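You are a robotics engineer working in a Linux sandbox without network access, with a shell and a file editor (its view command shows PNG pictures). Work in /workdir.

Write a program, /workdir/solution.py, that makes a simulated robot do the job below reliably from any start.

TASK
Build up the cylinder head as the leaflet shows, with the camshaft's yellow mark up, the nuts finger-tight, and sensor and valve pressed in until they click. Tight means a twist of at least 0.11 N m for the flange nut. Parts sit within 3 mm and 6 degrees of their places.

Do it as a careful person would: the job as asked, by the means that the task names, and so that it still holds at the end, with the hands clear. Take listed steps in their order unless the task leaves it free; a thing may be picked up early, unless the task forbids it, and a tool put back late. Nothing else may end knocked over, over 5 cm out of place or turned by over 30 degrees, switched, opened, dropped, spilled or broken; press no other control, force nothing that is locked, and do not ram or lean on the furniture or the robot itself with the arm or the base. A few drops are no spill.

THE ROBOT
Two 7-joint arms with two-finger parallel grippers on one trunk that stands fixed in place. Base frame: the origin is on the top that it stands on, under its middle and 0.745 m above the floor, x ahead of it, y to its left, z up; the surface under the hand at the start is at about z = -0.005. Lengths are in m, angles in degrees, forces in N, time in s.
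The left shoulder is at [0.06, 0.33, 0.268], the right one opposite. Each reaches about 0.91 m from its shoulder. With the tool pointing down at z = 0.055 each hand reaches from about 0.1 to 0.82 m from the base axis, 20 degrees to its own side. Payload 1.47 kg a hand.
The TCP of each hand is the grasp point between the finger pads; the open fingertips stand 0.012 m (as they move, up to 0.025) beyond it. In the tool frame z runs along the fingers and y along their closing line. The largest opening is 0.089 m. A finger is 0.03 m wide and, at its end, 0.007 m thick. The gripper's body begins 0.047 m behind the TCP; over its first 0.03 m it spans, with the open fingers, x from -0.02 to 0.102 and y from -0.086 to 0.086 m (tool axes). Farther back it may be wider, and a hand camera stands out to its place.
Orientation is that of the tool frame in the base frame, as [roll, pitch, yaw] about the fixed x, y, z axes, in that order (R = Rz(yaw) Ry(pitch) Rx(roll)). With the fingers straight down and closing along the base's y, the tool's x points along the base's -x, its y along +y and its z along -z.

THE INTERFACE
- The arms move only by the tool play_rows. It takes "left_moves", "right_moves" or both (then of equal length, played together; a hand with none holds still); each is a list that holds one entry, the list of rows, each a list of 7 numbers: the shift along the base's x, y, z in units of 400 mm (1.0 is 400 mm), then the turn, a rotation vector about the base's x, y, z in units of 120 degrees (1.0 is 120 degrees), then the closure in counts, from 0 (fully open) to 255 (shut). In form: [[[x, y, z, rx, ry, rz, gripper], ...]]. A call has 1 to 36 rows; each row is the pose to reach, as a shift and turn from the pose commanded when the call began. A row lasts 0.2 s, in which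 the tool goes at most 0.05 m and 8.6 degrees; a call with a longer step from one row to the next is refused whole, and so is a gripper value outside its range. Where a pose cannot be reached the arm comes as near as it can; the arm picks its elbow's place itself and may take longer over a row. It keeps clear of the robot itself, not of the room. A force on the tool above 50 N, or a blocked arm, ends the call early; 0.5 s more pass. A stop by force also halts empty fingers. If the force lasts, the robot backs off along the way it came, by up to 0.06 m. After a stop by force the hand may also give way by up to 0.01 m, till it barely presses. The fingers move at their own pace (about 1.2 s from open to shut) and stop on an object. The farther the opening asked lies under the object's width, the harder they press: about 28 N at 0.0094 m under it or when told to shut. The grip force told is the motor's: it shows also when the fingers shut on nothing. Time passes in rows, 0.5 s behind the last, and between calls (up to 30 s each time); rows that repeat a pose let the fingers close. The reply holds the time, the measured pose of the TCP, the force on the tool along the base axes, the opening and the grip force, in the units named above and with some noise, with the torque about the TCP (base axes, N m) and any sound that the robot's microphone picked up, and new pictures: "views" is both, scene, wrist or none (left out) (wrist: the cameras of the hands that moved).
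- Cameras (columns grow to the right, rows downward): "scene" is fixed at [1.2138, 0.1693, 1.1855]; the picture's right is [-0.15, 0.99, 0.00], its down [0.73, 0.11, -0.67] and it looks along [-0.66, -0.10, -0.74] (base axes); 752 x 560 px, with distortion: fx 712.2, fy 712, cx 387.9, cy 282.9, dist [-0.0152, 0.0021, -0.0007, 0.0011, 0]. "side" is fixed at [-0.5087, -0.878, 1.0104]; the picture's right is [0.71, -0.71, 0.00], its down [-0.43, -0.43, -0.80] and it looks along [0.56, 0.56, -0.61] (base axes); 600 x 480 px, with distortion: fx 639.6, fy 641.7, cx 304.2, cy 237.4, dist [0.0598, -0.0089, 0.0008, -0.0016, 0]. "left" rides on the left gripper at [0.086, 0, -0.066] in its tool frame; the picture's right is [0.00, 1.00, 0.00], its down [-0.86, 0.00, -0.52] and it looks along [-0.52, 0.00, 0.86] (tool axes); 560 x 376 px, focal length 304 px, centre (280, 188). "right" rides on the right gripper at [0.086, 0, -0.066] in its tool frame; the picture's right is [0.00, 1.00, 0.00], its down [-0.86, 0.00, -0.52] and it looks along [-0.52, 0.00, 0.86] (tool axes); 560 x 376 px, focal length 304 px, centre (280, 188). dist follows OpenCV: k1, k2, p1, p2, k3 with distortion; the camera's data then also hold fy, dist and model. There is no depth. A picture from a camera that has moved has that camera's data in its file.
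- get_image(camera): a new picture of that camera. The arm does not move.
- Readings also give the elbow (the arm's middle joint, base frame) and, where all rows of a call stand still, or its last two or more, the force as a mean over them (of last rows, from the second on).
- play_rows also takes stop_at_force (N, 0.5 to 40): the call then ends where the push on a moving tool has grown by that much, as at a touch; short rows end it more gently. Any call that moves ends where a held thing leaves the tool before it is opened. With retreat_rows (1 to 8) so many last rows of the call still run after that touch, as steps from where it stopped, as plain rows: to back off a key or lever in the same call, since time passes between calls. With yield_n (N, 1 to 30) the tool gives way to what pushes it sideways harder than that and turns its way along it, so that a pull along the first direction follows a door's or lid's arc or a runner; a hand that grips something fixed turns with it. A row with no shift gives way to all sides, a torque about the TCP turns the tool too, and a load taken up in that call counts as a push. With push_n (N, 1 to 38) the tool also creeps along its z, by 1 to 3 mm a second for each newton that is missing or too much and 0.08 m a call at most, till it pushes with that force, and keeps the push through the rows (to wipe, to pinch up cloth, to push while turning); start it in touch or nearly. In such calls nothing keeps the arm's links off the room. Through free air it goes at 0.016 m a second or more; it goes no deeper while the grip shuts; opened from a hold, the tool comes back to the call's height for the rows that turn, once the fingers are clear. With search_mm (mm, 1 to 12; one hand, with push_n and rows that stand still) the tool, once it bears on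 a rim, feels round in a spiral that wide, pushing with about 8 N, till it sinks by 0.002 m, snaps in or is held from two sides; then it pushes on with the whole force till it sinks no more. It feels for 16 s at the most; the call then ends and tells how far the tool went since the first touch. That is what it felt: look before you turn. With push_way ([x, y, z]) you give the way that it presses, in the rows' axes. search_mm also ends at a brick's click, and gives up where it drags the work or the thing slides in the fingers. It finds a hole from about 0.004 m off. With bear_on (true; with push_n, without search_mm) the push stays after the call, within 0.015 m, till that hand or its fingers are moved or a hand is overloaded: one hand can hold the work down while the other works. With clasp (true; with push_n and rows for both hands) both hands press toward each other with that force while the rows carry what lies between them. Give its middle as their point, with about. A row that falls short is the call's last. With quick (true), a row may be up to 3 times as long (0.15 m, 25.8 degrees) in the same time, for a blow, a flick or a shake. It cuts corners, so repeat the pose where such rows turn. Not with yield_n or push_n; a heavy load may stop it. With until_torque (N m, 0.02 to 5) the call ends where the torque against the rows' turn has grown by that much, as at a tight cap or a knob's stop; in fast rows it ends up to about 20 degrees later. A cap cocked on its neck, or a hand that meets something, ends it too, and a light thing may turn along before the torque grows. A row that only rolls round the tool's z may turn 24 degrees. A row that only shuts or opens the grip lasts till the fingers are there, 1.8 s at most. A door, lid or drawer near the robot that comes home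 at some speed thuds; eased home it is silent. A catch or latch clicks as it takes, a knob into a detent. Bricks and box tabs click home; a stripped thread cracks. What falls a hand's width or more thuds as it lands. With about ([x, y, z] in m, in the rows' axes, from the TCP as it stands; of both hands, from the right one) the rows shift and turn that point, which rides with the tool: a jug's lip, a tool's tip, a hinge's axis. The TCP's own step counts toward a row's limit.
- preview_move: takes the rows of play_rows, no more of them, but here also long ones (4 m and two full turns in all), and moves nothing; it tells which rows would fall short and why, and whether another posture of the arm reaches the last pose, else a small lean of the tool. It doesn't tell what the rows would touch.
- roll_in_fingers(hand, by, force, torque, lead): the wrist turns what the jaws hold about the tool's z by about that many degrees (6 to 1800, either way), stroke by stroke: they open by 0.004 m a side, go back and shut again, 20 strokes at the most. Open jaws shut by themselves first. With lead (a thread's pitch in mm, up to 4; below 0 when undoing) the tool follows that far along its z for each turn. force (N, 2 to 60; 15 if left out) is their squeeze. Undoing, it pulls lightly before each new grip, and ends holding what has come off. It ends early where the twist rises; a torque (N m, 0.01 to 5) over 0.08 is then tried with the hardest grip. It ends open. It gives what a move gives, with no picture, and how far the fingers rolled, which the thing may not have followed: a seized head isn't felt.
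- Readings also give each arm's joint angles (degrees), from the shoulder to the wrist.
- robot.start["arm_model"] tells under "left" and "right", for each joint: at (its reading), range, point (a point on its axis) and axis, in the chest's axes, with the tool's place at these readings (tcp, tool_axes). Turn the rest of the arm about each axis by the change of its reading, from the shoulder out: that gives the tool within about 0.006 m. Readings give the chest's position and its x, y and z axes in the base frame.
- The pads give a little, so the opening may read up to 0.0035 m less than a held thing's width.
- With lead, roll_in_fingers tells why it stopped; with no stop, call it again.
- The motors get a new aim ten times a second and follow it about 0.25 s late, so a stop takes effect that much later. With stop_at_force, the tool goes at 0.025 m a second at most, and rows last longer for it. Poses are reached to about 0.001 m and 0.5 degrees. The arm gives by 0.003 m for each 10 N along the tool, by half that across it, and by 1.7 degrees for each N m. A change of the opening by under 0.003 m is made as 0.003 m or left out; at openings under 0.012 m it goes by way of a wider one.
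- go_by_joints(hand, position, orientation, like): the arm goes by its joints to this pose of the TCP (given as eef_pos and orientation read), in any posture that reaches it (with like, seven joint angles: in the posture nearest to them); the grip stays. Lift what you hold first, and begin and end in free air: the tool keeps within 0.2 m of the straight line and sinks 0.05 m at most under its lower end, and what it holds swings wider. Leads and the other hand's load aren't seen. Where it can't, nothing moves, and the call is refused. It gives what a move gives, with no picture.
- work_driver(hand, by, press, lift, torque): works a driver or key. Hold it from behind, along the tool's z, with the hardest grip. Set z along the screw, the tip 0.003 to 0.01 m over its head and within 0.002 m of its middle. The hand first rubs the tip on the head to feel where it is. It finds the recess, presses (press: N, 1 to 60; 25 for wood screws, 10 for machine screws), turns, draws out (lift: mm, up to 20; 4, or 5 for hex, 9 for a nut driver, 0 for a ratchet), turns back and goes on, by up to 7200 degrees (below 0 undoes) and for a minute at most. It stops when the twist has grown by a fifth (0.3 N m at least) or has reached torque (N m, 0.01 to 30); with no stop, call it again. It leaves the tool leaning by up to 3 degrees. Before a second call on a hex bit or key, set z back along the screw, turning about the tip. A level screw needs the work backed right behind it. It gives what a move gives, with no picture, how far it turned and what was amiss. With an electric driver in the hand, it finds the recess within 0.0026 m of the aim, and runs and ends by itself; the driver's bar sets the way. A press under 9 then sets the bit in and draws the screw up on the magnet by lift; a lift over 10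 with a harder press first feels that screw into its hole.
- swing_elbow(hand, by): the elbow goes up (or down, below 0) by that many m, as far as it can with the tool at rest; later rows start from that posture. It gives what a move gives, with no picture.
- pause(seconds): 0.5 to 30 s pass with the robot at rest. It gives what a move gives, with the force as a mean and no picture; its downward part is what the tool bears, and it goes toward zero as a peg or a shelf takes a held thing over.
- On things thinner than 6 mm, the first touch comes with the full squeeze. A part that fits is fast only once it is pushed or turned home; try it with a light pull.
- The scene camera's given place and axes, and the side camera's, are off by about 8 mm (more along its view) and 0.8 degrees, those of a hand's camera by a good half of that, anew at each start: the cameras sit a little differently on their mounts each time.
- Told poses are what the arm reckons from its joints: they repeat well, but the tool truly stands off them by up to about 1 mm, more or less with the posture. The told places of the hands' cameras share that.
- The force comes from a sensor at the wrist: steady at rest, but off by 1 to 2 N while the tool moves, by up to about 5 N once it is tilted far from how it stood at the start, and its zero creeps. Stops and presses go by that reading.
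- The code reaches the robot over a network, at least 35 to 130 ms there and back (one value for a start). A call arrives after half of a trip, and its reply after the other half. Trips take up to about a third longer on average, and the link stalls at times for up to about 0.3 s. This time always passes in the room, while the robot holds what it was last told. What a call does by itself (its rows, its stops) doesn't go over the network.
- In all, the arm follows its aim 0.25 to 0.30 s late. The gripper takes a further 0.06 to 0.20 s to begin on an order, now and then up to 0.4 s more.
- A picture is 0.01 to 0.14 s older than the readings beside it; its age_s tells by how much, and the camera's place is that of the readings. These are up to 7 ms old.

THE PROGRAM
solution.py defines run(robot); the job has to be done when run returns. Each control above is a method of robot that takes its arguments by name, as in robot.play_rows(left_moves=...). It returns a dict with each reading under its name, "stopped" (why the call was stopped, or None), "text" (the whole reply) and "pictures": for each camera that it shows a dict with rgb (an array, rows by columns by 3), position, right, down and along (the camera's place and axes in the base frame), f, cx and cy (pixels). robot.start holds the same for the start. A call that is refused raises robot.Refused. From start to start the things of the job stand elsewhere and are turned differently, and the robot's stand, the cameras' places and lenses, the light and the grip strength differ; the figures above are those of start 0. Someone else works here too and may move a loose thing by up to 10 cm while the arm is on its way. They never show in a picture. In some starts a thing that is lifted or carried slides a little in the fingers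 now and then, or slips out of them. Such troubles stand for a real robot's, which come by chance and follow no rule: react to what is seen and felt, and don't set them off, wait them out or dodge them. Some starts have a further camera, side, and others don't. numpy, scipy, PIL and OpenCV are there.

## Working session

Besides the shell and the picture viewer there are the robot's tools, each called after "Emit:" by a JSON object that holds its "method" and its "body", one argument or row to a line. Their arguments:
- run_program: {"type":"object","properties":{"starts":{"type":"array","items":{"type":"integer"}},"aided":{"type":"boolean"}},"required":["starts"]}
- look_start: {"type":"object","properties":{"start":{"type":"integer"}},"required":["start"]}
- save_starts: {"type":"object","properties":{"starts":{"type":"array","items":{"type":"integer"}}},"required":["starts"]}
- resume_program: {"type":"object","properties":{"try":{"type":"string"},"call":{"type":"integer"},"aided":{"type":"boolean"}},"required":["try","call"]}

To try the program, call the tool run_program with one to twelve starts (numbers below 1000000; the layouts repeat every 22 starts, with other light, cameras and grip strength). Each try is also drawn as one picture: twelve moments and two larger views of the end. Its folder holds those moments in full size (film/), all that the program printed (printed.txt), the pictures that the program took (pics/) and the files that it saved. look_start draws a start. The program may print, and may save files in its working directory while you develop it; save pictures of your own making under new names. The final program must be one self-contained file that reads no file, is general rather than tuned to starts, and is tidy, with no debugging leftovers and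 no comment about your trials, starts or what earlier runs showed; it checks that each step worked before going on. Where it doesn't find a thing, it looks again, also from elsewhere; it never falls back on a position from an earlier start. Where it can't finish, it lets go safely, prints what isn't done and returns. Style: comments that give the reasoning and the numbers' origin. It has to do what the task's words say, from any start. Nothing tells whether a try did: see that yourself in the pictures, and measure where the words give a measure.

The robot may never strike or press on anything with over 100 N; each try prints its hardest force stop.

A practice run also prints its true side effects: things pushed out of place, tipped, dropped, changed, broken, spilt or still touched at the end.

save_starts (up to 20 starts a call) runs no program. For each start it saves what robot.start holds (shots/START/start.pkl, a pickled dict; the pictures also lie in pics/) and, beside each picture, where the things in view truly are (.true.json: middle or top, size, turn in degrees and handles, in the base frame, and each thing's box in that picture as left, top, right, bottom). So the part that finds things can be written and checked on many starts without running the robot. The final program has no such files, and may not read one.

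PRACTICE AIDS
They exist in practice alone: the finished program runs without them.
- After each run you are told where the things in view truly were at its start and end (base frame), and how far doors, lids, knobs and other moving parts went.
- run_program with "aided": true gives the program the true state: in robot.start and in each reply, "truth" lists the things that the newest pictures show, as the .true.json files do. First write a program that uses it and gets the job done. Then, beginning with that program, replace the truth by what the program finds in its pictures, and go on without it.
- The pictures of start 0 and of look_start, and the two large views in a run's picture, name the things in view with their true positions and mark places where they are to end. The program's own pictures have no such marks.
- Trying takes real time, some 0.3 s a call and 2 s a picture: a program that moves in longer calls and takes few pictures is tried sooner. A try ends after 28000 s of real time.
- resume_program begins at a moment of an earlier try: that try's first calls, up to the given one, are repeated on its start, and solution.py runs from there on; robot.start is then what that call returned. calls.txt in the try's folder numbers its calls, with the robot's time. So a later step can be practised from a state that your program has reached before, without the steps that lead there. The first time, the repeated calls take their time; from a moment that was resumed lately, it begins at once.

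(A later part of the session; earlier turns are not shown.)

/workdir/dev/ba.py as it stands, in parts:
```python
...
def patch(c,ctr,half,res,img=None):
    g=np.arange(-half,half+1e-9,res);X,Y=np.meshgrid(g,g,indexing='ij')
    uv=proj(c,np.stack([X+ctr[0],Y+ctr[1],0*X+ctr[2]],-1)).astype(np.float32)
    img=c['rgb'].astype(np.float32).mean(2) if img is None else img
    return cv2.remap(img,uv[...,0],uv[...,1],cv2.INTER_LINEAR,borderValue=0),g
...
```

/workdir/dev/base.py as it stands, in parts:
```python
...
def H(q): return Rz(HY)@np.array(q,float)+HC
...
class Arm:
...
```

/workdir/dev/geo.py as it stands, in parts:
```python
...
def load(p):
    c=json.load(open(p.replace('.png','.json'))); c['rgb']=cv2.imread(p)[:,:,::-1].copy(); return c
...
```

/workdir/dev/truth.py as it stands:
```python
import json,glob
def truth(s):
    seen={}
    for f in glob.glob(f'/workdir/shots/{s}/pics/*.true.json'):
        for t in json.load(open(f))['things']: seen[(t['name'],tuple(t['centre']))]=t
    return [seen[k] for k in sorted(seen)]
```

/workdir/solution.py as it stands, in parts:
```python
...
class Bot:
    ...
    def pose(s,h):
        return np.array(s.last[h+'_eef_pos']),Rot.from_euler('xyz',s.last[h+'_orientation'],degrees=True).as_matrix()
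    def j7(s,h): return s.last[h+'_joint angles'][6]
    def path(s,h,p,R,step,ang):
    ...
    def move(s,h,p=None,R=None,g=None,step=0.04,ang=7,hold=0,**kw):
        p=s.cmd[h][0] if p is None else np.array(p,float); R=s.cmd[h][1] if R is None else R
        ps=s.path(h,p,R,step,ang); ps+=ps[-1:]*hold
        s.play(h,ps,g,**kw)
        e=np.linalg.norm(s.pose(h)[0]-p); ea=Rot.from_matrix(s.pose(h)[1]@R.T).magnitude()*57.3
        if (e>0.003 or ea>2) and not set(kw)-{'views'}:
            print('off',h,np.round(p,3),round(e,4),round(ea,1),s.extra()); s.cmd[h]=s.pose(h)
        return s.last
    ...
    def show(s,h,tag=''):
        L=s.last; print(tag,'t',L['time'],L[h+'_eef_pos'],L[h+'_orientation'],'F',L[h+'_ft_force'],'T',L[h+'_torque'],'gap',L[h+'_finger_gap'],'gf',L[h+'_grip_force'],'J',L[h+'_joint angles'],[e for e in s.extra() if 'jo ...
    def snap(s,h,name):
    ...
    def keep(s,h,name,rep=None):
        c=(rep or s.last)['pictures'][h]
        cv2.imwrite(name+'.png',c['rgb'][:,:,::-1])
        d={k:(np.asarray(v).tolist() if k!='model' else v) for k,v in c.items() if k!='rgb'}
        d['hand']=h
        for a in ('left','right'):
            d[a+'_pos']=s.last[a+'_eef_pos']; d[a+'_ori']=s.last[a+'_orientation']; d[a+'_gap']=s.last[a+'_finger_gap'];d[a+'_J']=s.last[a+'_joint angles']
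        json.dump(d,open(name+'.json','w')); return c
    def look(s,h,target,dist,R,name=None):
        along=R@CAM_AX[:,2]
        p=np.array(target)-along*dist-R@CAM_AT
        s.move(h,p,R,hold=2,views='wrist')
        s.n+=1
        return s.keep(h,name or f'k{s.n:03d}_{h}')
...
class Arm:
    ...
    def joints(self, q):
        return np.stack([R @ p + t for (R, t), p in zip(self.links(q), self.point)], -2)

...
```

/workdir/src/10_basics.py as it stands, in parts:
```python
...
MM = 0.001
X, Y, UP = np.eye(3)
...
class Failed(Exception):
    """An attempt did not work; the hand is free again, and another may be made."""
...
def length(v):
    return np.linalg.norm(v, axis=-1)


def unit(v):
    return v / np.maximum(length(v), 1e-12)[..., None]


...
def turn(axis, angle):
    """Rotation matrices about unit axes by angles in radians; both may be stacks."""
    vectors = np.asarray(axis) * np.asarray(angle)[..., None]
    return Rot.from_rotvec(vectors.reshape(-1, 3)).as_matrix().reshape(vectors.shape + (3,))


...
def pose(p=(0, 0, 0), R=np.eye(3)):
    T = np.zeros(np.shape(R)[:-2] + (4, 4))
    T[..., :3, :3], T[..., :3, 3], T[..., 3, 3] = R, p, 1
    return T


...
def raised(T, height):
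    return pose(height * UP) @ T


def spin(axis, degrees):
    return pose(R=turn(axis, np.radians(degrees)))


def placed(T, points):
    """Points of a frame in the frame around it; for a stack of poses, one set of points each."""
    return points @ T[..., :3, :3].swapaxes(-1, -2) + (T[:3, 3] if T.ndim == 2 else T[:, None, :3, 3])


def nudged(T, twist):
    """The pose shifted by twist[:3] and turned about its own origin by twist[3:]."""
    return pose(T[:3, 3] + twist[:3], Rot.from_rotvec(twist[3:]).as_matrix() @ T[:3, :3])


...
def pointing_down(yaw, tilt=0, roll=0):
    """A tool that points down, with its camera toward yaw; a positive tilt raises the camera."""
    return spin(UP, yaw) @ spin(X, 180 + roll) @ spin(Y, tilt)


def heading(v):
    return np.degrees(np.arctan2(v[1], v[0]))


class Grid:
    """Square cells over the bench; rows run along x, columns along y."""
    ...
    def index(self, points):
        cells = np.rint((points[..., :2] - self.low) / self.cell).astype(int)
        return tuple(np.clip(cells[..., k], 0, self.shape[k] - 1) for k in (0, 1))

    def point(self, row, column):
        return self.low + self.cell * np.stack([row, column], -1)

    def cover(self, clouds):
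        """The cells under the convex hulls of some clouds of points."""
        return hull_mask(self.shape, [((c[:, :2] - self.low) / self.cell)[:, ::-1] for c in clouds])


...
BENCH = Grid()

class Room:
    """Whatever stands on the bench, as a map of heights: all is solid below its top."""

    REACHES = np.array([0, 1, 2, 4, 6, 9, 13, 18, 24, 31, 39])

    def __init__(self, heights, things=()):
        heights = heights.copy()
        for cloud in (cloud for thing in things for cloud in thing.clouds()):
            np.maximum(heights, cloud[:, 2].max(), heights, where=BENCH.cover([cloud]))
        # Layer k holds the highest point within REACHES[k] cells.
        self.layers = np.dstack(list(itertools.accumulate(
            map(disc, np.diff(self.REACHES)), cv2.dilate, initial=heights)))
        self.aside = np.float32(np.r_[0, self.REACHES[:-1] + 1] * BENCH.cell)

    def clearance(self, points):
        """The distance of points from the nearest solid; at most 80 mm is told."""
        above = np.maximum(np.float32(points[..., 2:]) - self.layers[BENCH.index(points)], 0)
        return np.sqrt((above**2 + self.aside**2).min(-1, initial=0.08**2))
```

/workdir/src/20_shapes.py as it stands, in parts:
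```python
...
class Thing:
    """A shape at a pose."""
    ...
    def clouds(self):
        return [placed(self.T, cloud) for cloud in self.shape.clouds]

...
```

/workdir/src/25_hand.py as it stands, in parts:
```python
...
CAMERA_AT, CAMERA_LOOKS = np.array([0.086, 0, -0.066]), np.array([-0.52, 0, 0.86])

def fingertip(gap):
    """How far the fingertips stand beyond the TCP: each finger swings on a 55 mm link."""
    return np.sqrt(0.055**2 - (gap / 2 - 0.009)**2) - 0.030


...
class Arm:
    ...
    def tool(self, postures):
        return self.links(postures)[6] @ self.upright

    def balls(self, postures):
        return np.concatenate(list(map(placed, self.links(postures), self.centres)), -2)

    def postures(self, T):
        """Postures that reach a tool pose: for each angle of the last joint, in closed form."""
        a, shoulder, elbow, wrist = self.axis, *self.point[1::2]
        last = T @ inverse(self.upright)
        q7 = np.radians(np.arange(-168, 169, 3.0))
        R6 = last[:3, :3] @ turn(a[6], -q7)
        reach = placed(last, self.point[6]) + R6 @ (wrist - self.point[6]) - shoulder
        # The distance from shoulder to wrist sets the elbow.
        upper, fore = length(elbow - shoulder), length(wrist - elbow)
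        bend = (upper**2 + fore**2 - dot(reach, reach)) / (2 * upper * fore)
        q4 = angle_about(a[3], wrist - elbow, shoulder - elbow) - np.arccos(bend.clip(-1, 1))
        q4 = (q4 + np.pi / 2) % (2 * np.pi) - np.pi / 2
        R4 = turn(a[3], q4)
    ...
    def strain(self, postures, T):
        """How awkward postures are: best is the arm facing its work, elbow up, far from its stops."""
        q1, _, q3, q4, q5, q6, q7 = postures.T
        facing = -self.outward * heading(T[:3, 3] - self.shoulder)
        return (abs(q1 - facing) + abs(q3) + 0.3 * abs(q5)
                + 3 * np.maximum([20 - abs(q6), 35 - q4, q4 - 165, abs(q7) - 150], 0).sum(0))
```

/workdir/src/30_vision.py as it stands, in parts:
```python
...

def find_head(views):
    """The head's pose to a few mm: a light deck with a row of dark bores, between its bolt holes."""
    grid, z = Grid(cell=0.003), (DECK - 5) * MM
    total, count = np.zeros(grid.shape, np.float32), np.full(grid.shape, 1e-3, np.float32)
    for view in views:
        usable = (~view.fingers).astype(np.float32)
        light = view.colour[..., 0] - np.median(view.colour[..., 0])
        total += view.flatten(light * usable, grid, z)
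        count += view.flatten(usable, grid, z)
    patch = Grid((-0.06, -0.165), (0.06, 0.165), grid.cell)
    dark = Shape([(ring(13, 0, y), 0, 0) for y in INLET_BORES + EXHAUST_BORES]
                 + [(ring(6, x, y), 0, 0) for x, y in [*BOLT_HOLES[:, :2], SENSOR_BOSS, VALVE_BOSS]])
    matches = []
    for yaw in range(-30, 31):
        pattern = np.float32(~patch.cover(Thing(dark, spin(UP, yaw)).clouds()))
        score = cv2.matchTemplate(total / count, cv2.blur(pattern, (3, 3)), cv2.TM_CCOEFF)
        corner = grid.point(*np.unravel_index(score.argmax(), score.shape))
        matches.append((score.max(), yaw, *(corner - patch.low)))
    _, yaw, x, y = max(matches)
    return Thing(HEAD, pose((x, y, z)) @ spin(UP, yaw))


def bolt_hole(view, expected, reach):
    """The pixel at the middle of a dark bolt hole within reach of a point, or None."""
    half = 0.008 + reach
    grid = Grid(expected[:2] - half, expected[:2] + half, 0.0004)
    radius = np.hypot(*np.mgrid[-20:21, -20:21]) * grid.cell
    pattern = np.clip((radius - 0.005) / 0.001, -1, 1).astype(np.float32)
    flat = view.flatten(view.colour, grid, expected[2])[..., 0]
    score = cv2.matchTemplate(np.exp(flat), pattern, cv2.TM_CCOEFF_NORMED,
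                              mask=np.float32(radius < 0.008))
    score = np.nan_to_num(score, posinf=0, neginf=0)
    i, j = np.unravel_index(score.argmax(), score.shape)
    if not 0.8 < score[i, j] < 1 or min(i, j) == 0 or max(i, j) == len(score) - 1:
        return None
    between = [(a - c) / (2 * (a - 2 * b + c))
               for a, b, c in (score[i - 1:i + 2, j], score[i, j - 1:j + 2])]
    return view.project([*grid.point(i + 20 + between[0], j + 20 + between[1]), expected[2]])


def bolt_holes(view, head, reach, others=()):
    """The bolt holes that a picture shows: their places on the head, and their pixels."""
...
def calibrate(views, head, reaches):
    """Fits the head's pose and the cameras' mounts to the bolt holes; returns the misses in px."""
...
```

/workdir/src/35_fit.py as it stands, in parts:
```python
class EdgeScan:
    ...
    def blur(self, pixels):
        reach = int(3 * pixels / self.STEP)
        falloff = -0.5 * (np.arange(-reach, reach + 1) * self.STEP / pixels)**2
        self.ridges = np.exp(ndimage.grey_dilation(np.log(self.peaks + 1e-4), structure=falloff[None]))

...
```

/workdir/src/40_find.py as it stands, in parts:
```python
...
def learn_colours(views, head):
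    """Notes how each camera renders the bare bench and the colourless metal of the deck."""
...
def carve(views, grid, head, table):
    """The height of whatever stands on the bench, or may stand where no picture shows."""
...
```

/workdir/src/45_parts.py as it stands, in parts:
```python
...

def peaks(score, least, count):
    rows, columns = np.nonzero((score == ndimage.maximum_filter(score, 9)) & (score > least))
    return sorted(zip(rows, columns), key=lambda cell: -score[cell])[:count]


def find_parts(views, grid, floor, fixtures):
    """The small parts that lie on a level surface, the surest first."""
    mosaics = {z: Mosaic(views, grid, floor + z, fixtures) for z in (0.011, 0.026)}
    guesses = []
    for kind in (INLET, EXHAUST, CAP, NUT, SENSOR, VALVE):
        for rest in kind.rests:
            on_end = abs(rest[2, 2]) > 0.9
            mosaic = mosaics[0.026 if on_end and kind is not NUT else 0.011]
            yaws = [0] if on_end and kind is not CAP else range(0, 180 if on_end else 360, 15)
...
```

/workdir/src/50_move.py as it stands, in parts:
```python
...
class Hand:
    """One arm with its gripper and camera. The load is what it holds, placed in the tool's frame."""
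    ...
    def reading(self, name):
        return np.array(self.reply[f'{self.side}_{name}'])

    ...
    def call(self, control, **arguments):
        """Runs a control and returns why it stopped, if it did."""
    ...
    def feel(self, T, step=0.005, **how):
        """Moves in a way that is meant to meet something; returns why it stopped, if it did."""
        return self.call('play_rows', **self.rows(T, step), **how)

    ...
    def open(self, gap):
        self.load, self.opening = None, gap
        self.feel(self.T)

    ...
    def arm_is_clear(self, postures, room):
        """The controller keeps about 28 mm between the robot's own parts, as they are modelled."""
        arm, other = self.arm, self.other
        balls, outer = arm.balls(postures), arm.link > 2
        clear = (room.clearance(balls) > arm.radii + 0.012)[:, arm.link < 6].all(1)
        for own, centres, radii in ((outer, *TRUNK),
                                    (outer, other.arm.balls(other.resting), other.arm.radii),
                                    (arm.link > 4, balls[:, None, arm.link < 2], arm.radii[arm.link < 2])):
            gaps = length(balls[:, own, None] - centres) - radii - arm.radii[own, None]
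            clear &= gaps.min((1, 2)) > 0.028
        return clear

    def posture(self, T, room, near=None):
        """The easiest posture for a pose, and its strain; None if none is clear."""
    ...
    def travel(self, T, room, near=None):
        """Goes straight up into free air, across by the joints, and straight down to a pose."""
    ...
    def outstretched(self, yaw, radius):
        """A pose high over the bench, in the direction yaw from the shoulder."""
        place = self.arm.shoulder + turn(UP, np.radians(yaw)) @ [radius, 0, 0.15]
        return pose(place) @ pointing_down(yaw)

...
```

```bash
cd /workdir; python - <<'E'
p='/workdir/src/10_basics.py'; s=open(p).read()
a=s.index('class Room')
s=s[:a]+'''class Room:
    """Whatever stands on the bench, as a map of heights: all is solid below its top."""

    REACHES = np.array([0, 1, 2, 4, 6, 9, 13, 18, 24, 31, 39])

    def __init__(self, floor, heights, things=()):
        self.floor, heights = floor, np.float32(np.where(heights > floor, heights, -1))
        for cloud in (cloud for thing in things for cloud in thing.clouds()):
            np.maximum(heights, cloud[:, 2].max(), heights, where=BENCH.cover([cloud]))
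        # Layer k holds the highest point within REACHES[k] cells.
        self.layers = np.dstack(list(itertools.accumulate(
            map(disc, np.diff(self.REACHES)), cv2.dilate, initial=heights)))
        self.aside = np.float32(np.r_[0, self.REACHES[:-1] + 1] * BENCH.cell)

    def from_things(self, points):
        """The distance of points from the nearest thing; at most 80 mm is told."""
        above = np.maximum(np.float32(points[..., 2:]) - self.layers[BENCH.index(points)], 0)
        return np.sqrt((above**2 + self.aside**2).min(-1, initial=0.08**2))

    def clearance(self, points):
        return np.minimum(self.from_things(points), points[..., 2] - self.floor)


'''
open(p,'w').write(s)
p='/workdir/src/25_hand.py'; s=open(p).read()
s=s.replace('''def fingertip(gap):''','''def looking_at(target, distance, yaw, tilt):
    """The tool pose that has a target in the middle of its picture; tilt 31 looks straight down."""
    return pose(target) @ pointing_down(yaw, tilt) @ pose(-CAMERA_AT - distance * CAMERA_LOOKS)


def fingertip(gap):''')
open(p,'w').write(s)
E
cat > dev/s1.py <<'E'
import json
N=[0]
def keep(hand):
    v=hand.look(); c=hand.reply['pictures'][hand.side]; name=f'v{N[0]:02d}'; N[0]+=1
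    cv2.imwrite(name+'.png',c['rgb'][:,:,::-1])
    d={k:np.asarray(x).tolist() for k,x in c.items() if k!='rgb'}; h=hand.side
    d.update({'hand':h,h+'_pos':hand.reply[h+'_eef_pos'],h+'_ori':hand.reply[h+'_orientation'],h+'_gap':hand.gap,h+'_J':hand.joints.tolist()})
    json.dump(d,open(name+'.json','w')); return v
def run(robot):
    hands=[Hand(robot,'left'),Hand(robot,'right')]; hands[0].other,hands[1].other=hands[::-1]
    room=Room(0,np.full(BENCH.shape,.27))
    def park(h):
        h.travel(h.outstretched(70*h.arm.outward,.30),room); h.resting=h.joints
    def tour(h,poses):
        out=[]
        for k,T in enumerate(poses):
            try: h.travel(T,room); out.append(keep(h))
            except Failed as e: print(h.side,k,e)
        park(h); return out
    for h in hands: h.open(0); park(h)
    V=[]
    for h in hands:
        s=h.arm.outward; foot=h.arm.shoulder*[1,1,0]
        P=[looking_at(foot+turn(UP,np.radians(s*a))@X*.09,.47,s*a,0) for a in(80,15,-45)]
        P+=[looking_at((x,s*y,0),.46,heading((x,s*y,0)-foot),31) for x,y in((.12,.06),(.24,.08),(.58,.10),(.38,.33),(.62,.33),(.58,.56),(.34,.56))]
        V+=tour(h,P)
    head=find_head(V); m=calibrate(V,head,(.014,.005,.003)); print(head.at,heading(head.T[:,0]),len(m),np.median(m))
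    learn_colours(V,head); tz=head.at[2]-DECK*MM
    Hh=cv2.resize(carve(V,Grid(cell=.004),head,tz),None,fx=2,fy=2,interpolation=cv2.INTER_NEAREST)
    Hh[:BENCH.index(np.array([.25,0]))[0]]=-1; Hh[BENCH.cover(head.clouds())]=-1
    room=Room(tz,Hh,[head])
    for h in hands[::-1]:
        s=h.arm.outward
        P=[head.T@looking_at((x,s*y,z),d,s*a,t) for x,y,z,d,a,t in ((.06,.09,-.02,.22,0,10),(0,.17,-.02,.22,80,5),(-.06,.09,-.02,.22,-170,10),(0,.09,0,.2,-90,0),(0,.09,0,.2,-20,-15),(0,.09,0,.2,-40,60))]
        V+=tour(h,P)
    m=calibrate(V,head,(.004,.002)); print(head.at,heading(head.T[:,0]),len(m),np.median(m),[h.camera.mount.round(4) for h in hands],hands[0].reply['time'])
    for h in hands:
        s=h.arm.outward
        for yaw in (-90,):
            T=head.T@pose((.05,s*.095,fingertip(0)+.006))@pointing_down(s*yaw)
            h.travel(T,room); st=h.feel(raised(T,-.012),.001,stop_at_force=3)
            f=h.reading('ft_force')[2]; z=h.T[2,3]-fingertip(0)-head.at[2]; h.move(T); print('touch',h.side,round(z*1000,2),f,h.reading('ft_force')[2],h.gap)
        park(h)
    import time; print('cpu',time.process_time())
E
cat src/[0-9]*.py dev/s1.py > solution.py; python -c "import solution"; python - <<'E'
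import sys; sys.path.insert(0,'/workdir/dev')
from truth import truth; import numpy as np
for n in ('tappet','cap','nut','camshaft'):
    P=np.array([t['centre'] for s in range(22) for t in truth(s) if n in t['name']]); print(n,P.min(0),P.max(0))
E
```

```text
tappet [ 0.073 -0.057  0.003] [0.654 0.66  0.013]
cap [ 0.072 -0.565  0.004] [0.552 0.136 0.013]
nut [ 0.023 -0.541 -0.004] [0.563 0.104 0.006]
camshaft [ 0.108 -0.19   0.011] [0.294 0.176 0.039]
```

Emit:
{"method": "run_program", "body": {
  "starts": [0,2,3,6],
  "aided": true
}}

```text
start 0: the program crashed; ended at 2 s after 1 calls; force stops 0; side effects: none; picture: runs/023_start0/film.png
truly, at the start (base frame, m): exhaust tappet middle [0.234, 0.34, 0.008], turned -69.0 degrees; inlet tappet middle [0.353, 0.438, 0.008], turned -10.0 degrees; inlet tappet middle [0.509, 0.204, 0.008], turned 87.0 degrees; exhaust tappet middle [0.29, 0.315, 0.008], turned 175.0 degrees; exhaust tappet middle [0.259, 0.554, 0.008], turned -17.0 degrees; inlet tappet middle [0.538, 0.354, 0.008], turned 62.0 degrees; inlet tappet middle [0.244, 0.266, 0.008], turned 120.0 degrees; exhaust tappet middle [0.243, 0.401, 0.008], turned -116.0 degrees; camshaft middle [0.108, 0.014, 0.034], turned -96.0 degrees; bearing cap middle [0.505, -0.094, 0.008], turned 160.0 degrees; bearing cap middle [0.176, -0.196, 0.008], turned 164.0 degrees; bearing cap middle [0.241, -0.265, 0.008], turned -153.0 degrees; flange nut middle [0.439, -0.03, 0.001], turned -34.0 degrees; flange nut middle [0.352, -0.484, 0.001], turned -48.0 degrees; flange nut middle [0.17, -0.403, 0.001], turned 45.0 degrees; flange nut middle [0.299, -0.314, 0.001], turned -20.0 degrees
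truly, at the end (base frame, m): exhaust tappet middle [0.234, 0.34, 0.008], turned -69.0 degrees; inlet tappet middle [0.353, 0.438, 0.008], turned -10.0 degrees; inlet tappet middle [0.509, 0.204, 0.008], turned 87.0 degrees; exhaust tappet middle [0.29, 0.315, 0.008], turned 175.0 degrees; exhaust tappet middle [0.259, 0.554, 0.008], turned -17.0 degrees; inlet tappet middle [0.538, 0.354, 0.008], turned 62.0 degrees; inlet tappet middle [0.244, 0.266, 0.008], turned 120.0 degrees; exhaust tappet middle [0.243, 0.401, 0.008], turned -116.0 degrees; camshaft middle [0.108, 0.014, 0.034], turned -96.0 degrees; bearing cap middle [0.505, -0.094, 0.008], turned 160.0 degrees; bearing cap middle [0.176, -0.196, 0.008], turned 164.0 degrees; bearing cap middle [0.241, -0.265, 0.008], turned -153.0 degrees; flange nut middle [0.439, -0.03, 0.001], turned -34.0 degrees; flange nut middle [0.352, -0.484, 0.001], turned -48.0 degrees; flange nut middle [0.17, -0.403, 0.001], turned 45.0 degrees; flange nut middle [0.299, -0.314, 0.001], turned -20.0 degrees
Traceback (most recent call last):
  File "solution.py", line 1001, in run
    for h in hands: h.open(0); park(h)
                               ~~~~^^^
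  File "solution.py", line 994, in park
    h.travel(h.outstretched(70*h.arm.outward,.30),room); h.resting=h.joints
    ~~~~~~~~^^^^^^^^^^^^^^^^^^^^^^^^^^^^^^^^^^^^^^^^^^^
  File "solution.py", line 930, in travel
    raise Failed('the place is out of reach')
<run_path>.Failed: the place is out of reach

start 2: the program crashed; ended at 2 s after 1 calls; force stops 0; side effects: none; picture: runs/023_start2/film.png
truly, at the start (base frame, m): exhaust tappet middle [0.287, 0.274, 0.005], turned -43.0 degrees; inlet tappet middle [0.543, 0.318, 0.005], turned 33.0 degrees; inlet tappet middle [0.417, 0.49, 0.005], turned -31.0 degrees; exhaust tappet middle [0.316, 0.093, 0.005], turned 89.0 degrees; exhaust tappet middle [0.34, 0.585, 0.005], turned 145.0 degrees; inlet tappet middle [0.311, 0.344, 0.005], turned -153.0 degrees; inlet tappet middle [0.102, 0.505, 0.005], turned -49.0 degrees; exhaust tappet middle [0.542, 0.48, 0.005], turned 169.0 degrees; camshaft middle [0.136, -0.015, 0.013], turned 79.0 degrees; bearing cap middle [0.396, -0.235, 0.005], turned 101.0 degrees; bearing cap middle [0.366, -0.122, 0.005], turned -63.0 degrees; bearing cap middle [0.424, -0.341, 0.005], turned -107.0 degrees; flange nut middle [0.261, -0.275, -0.002], turned -96.0 degrees; flange nut middle [0.229, -0.028, -0.002], turned 108.0 degrees; flange nut middle [0.563, -0.02, -0.002], turned 127.0 degrees; flange nut middle [0.179, -0.047, -0.002], turned -70.0 degrees
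truly, at the end (base frame, m): exhaust tappet middle [0.287, 0.274, 0.005], turned -43.0 degrees; inlet tappet middle [0.543, 0.318, 0.005], turned 33.0 degrees; inlet tappet middle [0.417, 0.49, 0.005], turned -31.0 degrees; exhaust tappet middle [0.316, 0.093, 0.005], turned 89.0 degrees; exhaust tappet middle [0.34, 0.585, 0.005], turned 145.0 degrees; inlet tappet middle [0.311, 0.344, 0.005], turned -153.0 degrees; inlet tappet middle [0.102, 0.505, 0.005], turned -49.0 degrees; exhaust tappet middle [0.542, 0.48, 0.005], turned 169.0 degrees; camshaft middle [0.136, -0.015, 0.013], turned 79.0 degrees; bearing cap middle [0.396, -0.235, 0.005], turned 101.0 degrees; bearing cap middle [0.366, -0.122, 0.005], turned -63.0 degrees; bearing cap middle [0.424, -0.341, 0.005], turned -107.0 degrees; flange nut middle [0.261, -0.275, -0.002], turned -96.0 degrees; flange nut middle [0.229, -0.028, -0.002], turned 108.0 degrees; flange nut middle [0.563, -0.02, -0.002], turned 127.0 degrees; flange nut middle [0.179, -0.047, -0.002], turned -70.0 degrees
Traceback (most recent call last):
  File "solution.py", line 1001, in run
    for h in hands: h.open(0); park(h)
                               ~~~~^^^
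  File "solution.py", line 994, in park
    h.travel(h.outstretched(70*h.arm.outward,.30),room); h.resting=h.joints
    ~~~~~~~~^^^^^^^^^^^^^^^^^^^^^^^^^^^^^^^^^^^^^^^^^^^
  File "solution.py", line 930, in travel
    raise Failed('the place is out of reach')
<run_path>.Failed: the place is out of reach

start 3: the program crashed; ended at 2 s after 1 calls; force stops 0; side effects: none; picture: runs/023_start3/film.png
truly, at the start (base frame, m): exhaust tappet middle [0.332, 0.46, 0.008], turned 111.0 degrees; inlet tappet middle [0.434, 0.089, 0.008], turned 177.0 degrees; inlet tappet middle [0.55, 0.368, 0.008], turned -46.0 degrees; exhaust tappet middle [0.147, 0.163, 0.008], turned 32.0 degrees; exhaust tappet middle [0.567, 0.236, 0.008], turned -116.0 degrees; inlet tappet middle [0.509, 0.16, 0.008], turned 80.0 degrees; inlet tappet middle [0.073, 0.246, 0.008], turned 109.0 degrees; exhaust tappet middle [0.354, 0.389, 0.008], turned -59.0 degrees; camshaft middle [0.242, 0.055, 0.034], turned -94.0 degrees; bearing cap middle [0.362, -0.311, 0.008], turned 71.0 degrees; bearing cap middle [0.334, -0.462, 0.008], turned -12.0 degrees; bearing cap middle [0.155, -0.259, 0.008], turned 62.0 degrees; flange nut middle [0.085, -0.155, 0.001], turned 10.0 degrees; flange nut middle [0.237, -0.424, 0.001], turned -54.0 degrees; flange nut middle [0.231, -0.231, 0.001], turned 177.0 degrees; flange nut middle [0.302, -0.253, 0.001], turned -108.0 degrees
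truly, at the end (base frame, m): exhaust tappet middle [0.332, 0.46, 0.008], turned 111.0 degrees; inlet tappet middle [0.434, 0.089, 0.008], turned 177.0 degrees; inlet tappet middle [0.55, 0.368, 0.008], turned -46.0 degrees; exhaust tappet middle [0.147, 0.163, 0.008], turned 32.0 degrees; exhaust tappet middle [0.567, 0.236, 0.008], turned -116.0 degrees; inlet tappet middle [0.509, 0.16, 0.008], turned 80.0 degrees; inlet tappet middle [0.073, 0.246, 0.008], turned 109.0 degrees; exhaust tappet middle [0.354, 0.389, 0.008], turned -59.0 degrees; camshaft middle [0.242, 0.055, 0.034], turned -94.0 degrees; bearing cap middle [0.362, -0.311, 0.008], turned 71.0 degrees; bearing cap middle [0.334, -0.462, 0.008], turned -12.0 degrees; bearing cap middle [0.155, -0.259, 0.008], turned 62.0 degrees; flange nut middle [0.085, -0.155, 0.001], turned 10.0 degrees; flange nut middle [0.237, -0.424, 0.001], turned -54.0 degrees; flange nut middle [0.231, -0.231, 0.001], turned 177.0 degrees; flange nut middle [0.302, -0.253, 0.001], turned -108.0 degrees
Traceback (most recent call last):
  File "solution.py", line 1001, in run
    for h in hands: h.open(0); park(h)
                               ~~~~^^^
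  File "solution.py", line 994, in park
    h.travel(h.outstretched(70*h.arm.outward,.30),room); h.resting=h.joints
    ~~~~~~~~^^^^^^^^^^^^^^^^^^^^^^^^^^^^^^^^^^^^^^^^^^^
  File "solution.py", line 930, in travel
    raise Failed('the place is out of reach')
<run_path>.Failed: the place is out of reach

start 6: the program crashed; ended at 2 s after 1 calls; force stops 0; side effects: none; picture: runs/023_start6/film.png
truly, at the start (base frame, m): exhaust tappet middle [0.157, -0.023, 0.013], turned 134.0 degrees; inlet tappet middle [0.229, 0.257, 0.013], turned -126.0 degrees; inlet tappet middle [0.543, 0.153, 0.013], turned -64.0 degrees; exhaust tappet middle [0.165, 0.12, 0.013], turned -149.0 degrees; exhaust tappet middle [0.252, 0.176, 0.013], turned 33.0 degrees; inlet tappet middle [0.303, 0.425, 0.013], turned -139.0 degrees; inlet tappet middle [0.465, 0.402, 0.013], turned 91.0 degrees; exhaust tappet middle [0.356, 0.183, 0.013], turned -139.0 degrees; camshaft middle [0.238, -0.05, 0.039], turned -88.0 degrees; bearing cap middle [0.552, -0.018, 0.013], turned -37.0 degrees; bearing cap middle [0.152, -0.423, 0.013], turned 55.0 degrees; bearing cap middle [0.392, -0.351, 0.013], turned -102.0 degrees; flange nut middle [0.179, -0.309, 0.006], turned 6.0 degrees; flange nut middle [0.353, -0.441, 0.006], turned -175.0 degrees; flange nut middle [0.152, -0.195, 0.006], turned 36.0 degrees; flange nut middle [0.268, -0.405, 0.006], turned 6.0 degrees
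truly, at the end (base frame, m): exhaust tappet middle [0.157, -0.023, 0.013], turned 134.0 degrees; inlet tappet middle [0.229, 0.257, 0.013], turned -126.0 degrees; inlet tappet middle [0.543, 0.153, 0.013], turned -64.0 degrees; exhaust tappet middle [0.165, 0.12, 0.013], turned -149.0 degrees; exhaust tappet middle [0.252, 0.176, 0.013], turned 33.0 degrees; inlet tappet middle [0.303, 0.425, 0.013], turned -139.0 degrees; inlet tappet middle [0.465, 0.402, 0.013], turned 91.0 degrees; exhaust tappet middle [0.356, 0.183, 0.013], turned -139.0 degrees; camshaft middle [0.238, -0.05, 0.039], turned -88.0 degrees; bearing cap middle [0.552, -0.018, 0.013], turned -37.0 degrees; bearing cap middle [0.152, -0.423, 0.013], turned 55.0 degrees; bearing cap middle [0.392, -0.351, 0.013], turned -102.0 degrees; flange nut middle [0.179, -0.309, 0.006], turned 6.0 degrees; flange nut middle [0.353, -0.441, 0.006], turned -175.0 degrees; flange nut middle [0.152, -0.195, 0.006], turned 36.0 degrees; flange nut middle [0.268, -0.405, 0.006], turned 6.0 degrees
Traceback (most recent call last):
  File "solution.py", line 1001, in run
    for h in hands: h.open(0); park(h)
                               ~~~~^^^
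  File "solution.py", line 994, in park
    h.travel(h.outstretched(70*h.arm.outward,.30),room); h.resting=h.joints
    ~~~~~~~~^^^^^^^^^^^^^^^^^^^^^^^^^^^^^^^^^^^^^^^^^^^
  File "solution.py", line 930, in travel
    raise Failed('the place is out of reach')
<run_path>.Failed: the place is out of reach
```

```bash
cd /workdir; sed -i 's/\[:, arm.link < 6\].all(1)/[:, outer \& (arm.link < 6)].all(1)/' src/50_move.py
cat > dev/mock.py <<'E'
class Mock:
    class Refused(Exception): pass
    def __init__(s,n):
        s.n=n; s.start=pickle.load(open(f'/workdir/shots/{n}/start.pkl','rb')); s.r=dict(s.start); s.A={h:Arm(s.start,h) for h in('left','right')}
        s.q={h:np.array(s.start[h+'_joint angles']) for h in s.A}; s.calls=[]
        s.V=[(json.load(open(f[:-4]+'.json')),f) for f in sorted(glob.glob(f'/workdir/survey/{n}/v*.png'))]
    def rep(s,h):
        T=s.A[h].tool(s.q[h]); s.r=dict(s.r); s.r.update({h+'_eef_pos':T[:3,3].tolist(),h+'_orientation':Rot.from_matrix(T[:3,:3]).as_euler('xyz',True).tolist(),h+'_joint angles':s.q[h].tolist()}); return s.r
    def preview_move(s,**k): return {'text':'every row is in reach'}
    def play_rows(s,views=None,**k):
        h='left' if 'left_moves' in k else 'right'; T=s.A[h].tool(s.q[h])
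        for r in k[h+'_moves'][0][-1:]:
            Q=s.A[h].postures(nudged(T,np.r_[np.array(r[:3])*.4,np.radians(r[3:6])*120]))
            s.q[h]=Q[length(Q-s.q[h]).argmin()]
        s.rep(h); s.r[h+'_finger_gap']=FULL_GAP*(1-r[6]/255); s.calls.append('r')
        if views:
            e=placed(s.A[h].tool(s.q[h]),CAMERA_AT); c,f=min((v for v in s.V if v[0]['hand']==h),key=lambda v:length(v[0]['position']-e))
            s.r['pictures']={h:{**{k:c[k] for k in('position','right','down','along','f','cx','cy')},'rgb':cv2.imread(f)[:,:,::-1]}}
        return s.r
    def go_by_joints(s,hand,position,orientation,like):
        P=s.A[hand].tool(np.linspace(s.q[hand],like,20))[:,:3,3]; d=unit(P[-1]-P[0])
        if length(np.cross(P-P[0],d)).max()>.2 or P[:,2].min()<min(P[0,2],P[-1,2])-.05: s.calls.append('X'); raise s.Refused
        s.q[hand]=np.array(like); s.calls.append('J'); return s.rep(hand)
E
cat > /tmp/a.py <<'E'
exec(open('dev/lib.py').read()); exec(open('dev/mock.py').read()); exec(open('dev/s1.py').read())
import os; os.makedirs('/tmp/w',exist_ok=True); os.chdir('/tmp/w')
for s in (0,3,6,10):
    R=Mock(s); run(R); print(''.join(R.calls))
E
python /tmp/a.py
```

```text
[ 0.3078 -0.0038  0.094 ] -2.533428707066262 45 0.13818679319724994
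right 5 the place is out of reach
left 5 the place is out of reach
[ 0.308  -0.0038  0.0926] -2.5398169523408933 76 0.17457029344032282 [array([-0.0042, -0.0018,  0.0002,  0.0065, -0.0023, -0.0007]), array([ 0.0026, -0.0015, -0.0028, -0.0023,  0.012 ,  0.0003])] 0.0
touch left -6.01 0.0 0.0 0.0
touch right -6.0 0.0 0.0 0.0
cpu 6.342944369
rJrrJrJrrJrrJrrJrrJrrJrrJrrJrrJrrJrrJrJrrJrrJrrJrrJrrJrrJrrJrrJrrJrrJrJJrrJrrrJrrJrrJrrJJrJrrJrrrJrrJrrJrrJrJrrrrJrJJrrrrJJr
[0.3444 0.0352 0.0941] -1.8785265929343695 52 0.11124552971200083
right 5 the place is out of reach
left 4 there is no clear way
left 5 the place is out of reach
[0.3445 0.0352 0.0939] -1.8881685547065135 87 0.11410675725351022 [array([ 0.0044, -0.0042, -0.0047,  0.0021, -0.0025, -0.004 ]), array([-0.0016, -0.001 , -0.0049,  0.0041, -0.0025, -0.0105])] 0.0
touch left -6.0 0.0 0.0 0.0Traceback (most recent call last):
  File "/tmp/a.py", line 4, in <module>
    R=Mock(s); run(R); print(''.join(R.calls))
               ~~~^^^
  File "<string>", line 41, in run
  File "/workdir/src/50_move.py", line 117, in travel
    self.swing(there[0], room)
    ~~~~~~~~~~^^^^^^^^^^^^^^^^
  File "/workdir/src/50_move.py", line 133, in swing
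    raise Failed('there is no clear way')
Failed: there is no clear way
```

```bash
cd /workdir; cat > /tmp/a.py <<'E'
exec(open('dev/lib.py').read()); exec(open('dev/mock.py').read()); exec(open('dev/s1.py').read())
import os; os.makedirs('/tmp/w',exist_ok=True); os.chdir('/tmp/w')
o=Hand.swing
def sw(s,g,room):
    try: o(s,g,room)
    except Failed:
        print(s.joints.round(),g.round(),s.clearance(s.arm.tool(g),room),s.arm.tool(g)[:3,3],s.clearance(s.T,room))
        P=np.linspace(s.joints,g,30); print((s.clearance(s.arm.tool(P),room)*1000).round(),s.arm_is_clear(P,room)*1)
        cv2.imwrite('/workdir/v/m.png',np.uint8(np.clip(room.layers[::-1,::-1,0]*800,0,255)))
        raise
Hand.swing=sw
for s in (3,):
    R=Mock(s); run(R); print(''.join(R.calls))
E
python /tmp/a.py 2>&1 | head -12
```

```text
[0.3444 0.0352 0.0941] -1.8785265929343695 52 0.11124552971200083
right 5 the place is out of reach
[-75. -35.  74.  82.  31. 120. -18.] [   3.   37.   46.   88.  160.  -80. -150.] 0.0500093549489975 [0.389  0.1085 0.1918] 0.07999999821186066
[80. 80. 80. 80. 80. 80. 80. 80. 80. 80. 80. 80. 80. 80. 80. 80. 80. 80. 80. 80. 80. 80. 52.  4.  6. 38. 34. 50. 65. 50.] [1 1 1 1 1 1 1 1 1 1 1 1 1 1 1 1 1 1 1 1 1 1 1 1 1 1 1 1 1 1]
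left 4 there is no clear way
left 5 the place is out of reach
[0.3445 0.0352 0.0939] -1.8881685547065135 87 0.11410675725351022 [array([ 0.0044, -0.0042, -0.0047,  0.0021, -0.0025, -0.004 ]), array([-0.0016, -0.001 , -0.0049,  0.0041, -0.0025, -0.0105])] 0.0
touch left -6.0 0.0 0.0 0.0
[-70. -18.  -0.  79.  -0. 119.   0.] [ 27.  25.  17.  96. 172. -60. 138.] 0.03756973147392273 [ 0.3913 -0.0614  0.1641] 0.07999999821186066
[80. 80. 80. 80. 80. 80. 80. 80. 80. 80. 80. 80. 80. 80. 80. 80. 80. 80. 80. 80. 71. 46. 24.  0.  0.  0.  6. 44. 54. 38.] [1 1 1 1 1 1 1 1 1 1 1 1 1 1 1 1 1 1 1 1 1 1 1 1 1 1 1 1 1 1]
Traceback (most recent call last):
  File "/tmp/a.py", line 13, in <module>
```

View /workdir/v/m.png

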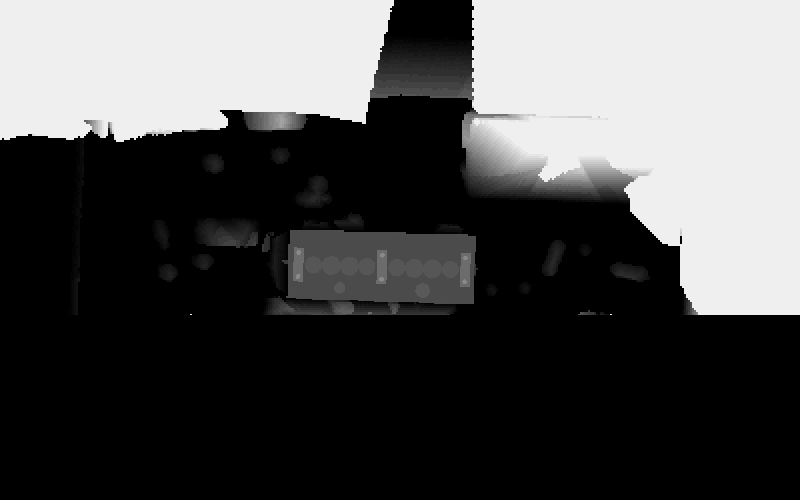

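```bash
cd /workdir; cat > /tmp/b.py <<'E'
exec(open('dev/lib.py').read()); exec(open('dev/mock.py').read())
R=Mock(3); H={h:Hand(R,h) for h in('left','right')}; H['left'].other=H['right']; H['right'].other=H['left']
h=H['right']; T=pose((.39,-.06,.164))@pointing_down(88)
Q=h.arm.postures(T); c=h.arm.strain(Q,T); o=c.argsort()[:6]; print(np.c_[Q[o],c[o]].round())
E
python /tmp/b.py
```

```text
[[  52.   -4.  -12.  132.   -1.   51.  -48.   25.]
 [   6.   -4.   33.  132.    3.   52.  -51.   66.]
 [  54.   25.  -20.   96. -171.  -61.  123.   85.]
 [  22.   25.   23.   96.  169.  -61.  141.   91.]
 [  58.   26.  -26.   96. -167.  -61.  120.   96.]
 [  87.   -5.  -47.  132.   -5.   52.  -45.   96.]]
```

```bash
cd /workdir; cat >> /tmp/b.py <<'E'
room=Room(0,np.zeros(BENCH.shape)); L=H['left']; L.resting=L.posture(L.outstretched(70,.3),room)[0]; print(L.resting)
print(h.arm_is_clear(Q[o],room)); b=h.arm.balls(Q[o[0]]); print(b[h.arm.link>=3][::3])
E
python /tmp/b.py | tail -20
```

```text
 [  58.   26.  -26.   96. -167.  -61.  120.   96.]
 [  87.   -5.  -47.  132.   -5.   52.  -45.   96.]]
[-70.0072 -31.0965  -0.0081 114.0814   0.0025  97.0184   0.    ]
[ True  True  True  True  True  True]
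[[ 0.1303 -0.3612  0.5631]
 [ 0.1917 -0.3111  0.5792]
 [ 0.1942 -0.2667  0.5652]
 [ 0.1967 -0.2223  0.5513]
 [ 0.2446 -0.1821  0.5014]
 [ 0.2849 -0.1875  0.4796]
 [ 0.3251 -0.1929  0.4578]
 [ 0.3674 -0.1508  0.4104]
 [ 0.3748 -0.0816  0.4103]
 [ 0.3899 -0.0602  0.3823]
 [ 0.39   -0.06    0.259 ]
 [ 0.39   -0.06    0.324 ]
 [ 0.39   -0.06    0.209 ]
 [ 0.391  -0.03    0.274 ]
 [ 0.3932  0.032   0.246 ]
 [ 0.4    -0.0603  0.159 ]]
```

```bash
cd /workdir; python - <<'E'
p='/workdir/src/25_hand.py'; s=open(p).read()
s=s.replace("np.arange(-168, 169, 3.0)","np.arange(-170, 171)")
s=s.replace('''        q1, _, q3, q4, q5, q6, q7 = postures.T''','''        q1, q2, q3, q4, q5, q6, q7 = postures.T''')
s=s.replace('''        return (abs(q1 - facing) + abs(q3) + 0.3 * abs(q5)
''','''        return (0.3 * (abs(q1 - facing) + abs(q3) + abs(q5)) + 2 * abs(q3 * np.sin(np.radians(q2)))
''')
open(p,'w').write(s)
p='/workdir/src/50_move.py'; s=open(p).read()
a=s.index('    def go_by_joints')
s=s[:a]+'''    def go_by_joints(self, posture, halvings=2):
        """Returns whether the controller agreed. It refuses wide arcs, so those are halved."""
        T = self.arm.tool(posture)
        try:
            stopped = self.call('go_by_joints', hand=self.side, position=T[:3, 3].tolist(),
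                                orientation=Rot.from_matrix(T[:3, :3]).as_euler('xyz', True).tolist(),
                                like=posture.tolist())
        except self.robot.Refused:
            if not (halvings and self.go_by_joints((self.joints + posture) / 2, halvings - 1)):
                return False
            stopped = not self.go_by_joints(posture, halvings - 1)
        if stopped:
            raise Failed('the arm was stopped on its way')
        return True


'''
open(p,'w').write(s)
E
sed -i 's/for s in (3,):/for s in (3,6,10,0):/' /tmp/a.py; sed -i 's/(0,.09,0,.2,-40,60)/(0,.09,0,.2,170,55)/' dev/s1.py; python /tmp/a.py 2>&1 | grep -v touch | cut -c1-200; cat src/[0-9]*.py dev/s1.py > solution.py
```

```text
numpy/_core/fromnumeric.py:3860: RuntimeWarning: Mean of empty slice.
  return _methods._mean(a, axis=axis, dtype=dtype,
numpy/_core/_methods.py:144: RuntimeWarning: invalid value encountered in scalar divide
  ret = ret.dtype.type(ret / rcount)
[0.3444 0.0352 0.0941] -1.8785265929343695 52 0.11124552971200083
left 5 the place is out of reach
[0.3445 0.0352 0.0938] -1.8943058296574944 101 0.11391285167060539 [array([ 0.0045, -0.0043, -0.0047,  0.0017, -0.0028, -0.004 ]), array([-0.0017, -0.001 , -0.0048,  0.0041, -0.0024, -0.0105])] 0.0
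cpu 9.213020829
rJrrJrJrrJrrJrrJrrJrrJrrJrrJrrJrrJrrJrJrrJrrJrrJrrJrrJrrJrrJrrJrrJrrJrJJrrJrrrJrrJrrJrrJrrJJrJrrJrrrJrrJrrJrrJrJrrrrJrJJrrrrJJr
[ 0.165  -0.383   0.0935] -8.0 0 nan
right 4 the place is out of reach
right 5 the place is out of reach
left 0 the place is out of reach
left 1 the place is out of reach
left 2 the place is out of reach
left 3 the place is out of reach
left 4 the place is out of reach
left 5 the place is out of reach
[ 0.165  -0.383   0.0935] -8.0 0 nan [array([0., 0., 0., 0., 0., 0.]), array([0., 0., 0., 0., 0., 0.])] 0.0
Traceback (most recent call last):
  File "/tmp/a.py", line 13, in <module>
    R=Mock(s); run(R); print(''.join(R.calls))
               ~~~^^^
  File "<string>", line 41, in run
  File "/workdir/src/50_move.py", line 114, in travel
    raise Failed('the place is out of reach')
Failed: the place is out of reach
```

```bash
cd /workdir; python - <<'E'
p='/workdir/src/30_vision.py'; s=open(p).read()
a=s.index('    matches = []\n'); b=s.index('def bolt_hole(')
s=s[:a]+'''    yaws = range(-30, 31)
    scores = np.array([
        cv2.matchTemplate(total / count, cv2.blur(pattern, (3, 3)), cv2.TM_CCOEFF) for pattern in
        (np.float32(~patch.cover(Thing(dark, spin(UP, yaw)).clouds())) for yaw in yaws)])
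    heads = [Thing(HEAD, pose((*grid.point(*cell) - patch.low, z)) @ spin(UP, yaws[best]))
             for _, best, cell in peaks(scores, 15)[:5]]
    return max(heads, key=lambda head: sum(len(bolt_holes(view, head, 0.014)[0]) for view in views))


'''+s[b:]
s=s.replace('''def find_head(views):''','''def peaks(scores, spacing):
    """The local maxima over a stack of maps, highest first: the score, its map and its cell."""
    top = scores.max(0)
    cells = zip(*np.nonzero((top == ndimage.maximum_filter(top, spacing)) & (top > 0)))
    return sorted(((top[cell], scores[:, cell[0], cell[1]].argmax(), cell) for cell in cells),
                  reverse=True)


def find_head(views):''')
open(p,'w').write(s)
p='/workdir/src/45_parts.py'; s=open(p).read()
a=s.index('def peaks'); b=s.index('def find_parts'); open(p,'w').write(s[:a]+s[b:])
E
python /tmp/a.py 2>&1 | grep -v touch | cut -c1-200 | grep -v ^rJ; cat src/[0-9]*.py dev/s1.py > solution.py
```

```text
[0.3444 0.0352 0.0941] -1.8785265929343695 52 0.11124552971200083
left 5 the place is out of reach
[0.3445 0.0352 0.0938] -1.8943058296574944 101 0.11391285167060539 [array([ 0.0045, -0.0043, -0.0047,  0.0017, -0.0028, -0.004 ]), array([-0.0017, -0.001 , -0.0048,  0.0041, -0.0024, -0.0105])] 0.0
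cpu 9.490439858
[ 0.3888 -0.052   0.0979] 2.295639031997595 59 0.2256104392128427
right 5 the place is out of reach
left 5 the place is out of reach
[ 0.3885 -0.0519  0.098 ] 2.289738673837173 106 0.2554091744420333 [array([-0.0026,  0.0012,  0.0031,  0.0001, -0.0023,  0.002 ]), array([-0.0015,  0.0023, -0.0011, -0.0047,  0.0004, -0.0025])] 0.0
cpu 17.92732669
rXJJrrJrJrrJrrJrrJrrJrrJrrJrrJrrJrrJrrJrJrrJrrJrrJrrJrrJrrJrrJrrJrrJrrJrJJrrJrrrJrrJrrJrrJJrJrrJrrrJrrJrrJrrJrJrrrrJrJJrrrrJJr
[0.3989 0.1724 0.0938] -6.110558498088208 51 0.12031224305234135
right 5 the place is out of reach
left 5 the place is out of reach
[0.3992 0.1724 0.093 ] -6.089319769233256 84 0.11105023928094182 [array([ 0.0007,  0.0007,  0.0037, -0.0069, -0.0047, -0.0022]), array([ 0.0015, -0.0036, -0.005 ,  0.0017,  0.0089, -0.0031])] 0.0
cpu 26.283570956
[ 0.3078 -0.0038  0.094 ] -2.533428707066262 45 0.13818679319724994
left 5 the place is out of reach
[ 0.308  -0.0039  0.0925] -2.5498109125700164 83 0.13459305526160154 [array([-0.0042, -0.0019,  0.0003,  0.0064, -0.0023, -0.0006]), array([ 0.0026, -0.0014, -0.0026, -0.0022,  0.0121,  0.0003])] 0.0
cpu 34.692982793
```

```bash
cd /workdir; sed -i 's/(0,.09,0,.2,170,55)/(0,.09,0,.2,50,55)/' dev/s1.py; sed -i 's/for s in (3,6,10,0):/for s in (6,10):/' /tmp/a.py; python /tmp/a.py 2>&1 | grep -v touch | cut -c1-100 | grep -v ^r[JX]; cat src/[0-9]*.py dev/s1.py > solution.py
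```

```text
[ 0.3888 -0.052   0.0979] 2.295639031997595 59 0.2256104392128427
[ 0.3885 -0.0519  0.0981] 2.306982056742347 115 0.31121151525119756 [array([-0.0028,  0.0016,  0.003
cpu 9.218359386
[0.3989 0.1724 0.0938] -6.110558498088208 51 0.12031224305234135
[0.3992 0.1724 0.0931] -6.089931376579766 89 0.10980745285568458 [array([ 0.0007,  0.0007,  0.0037, 
cpu 17.772912238
```

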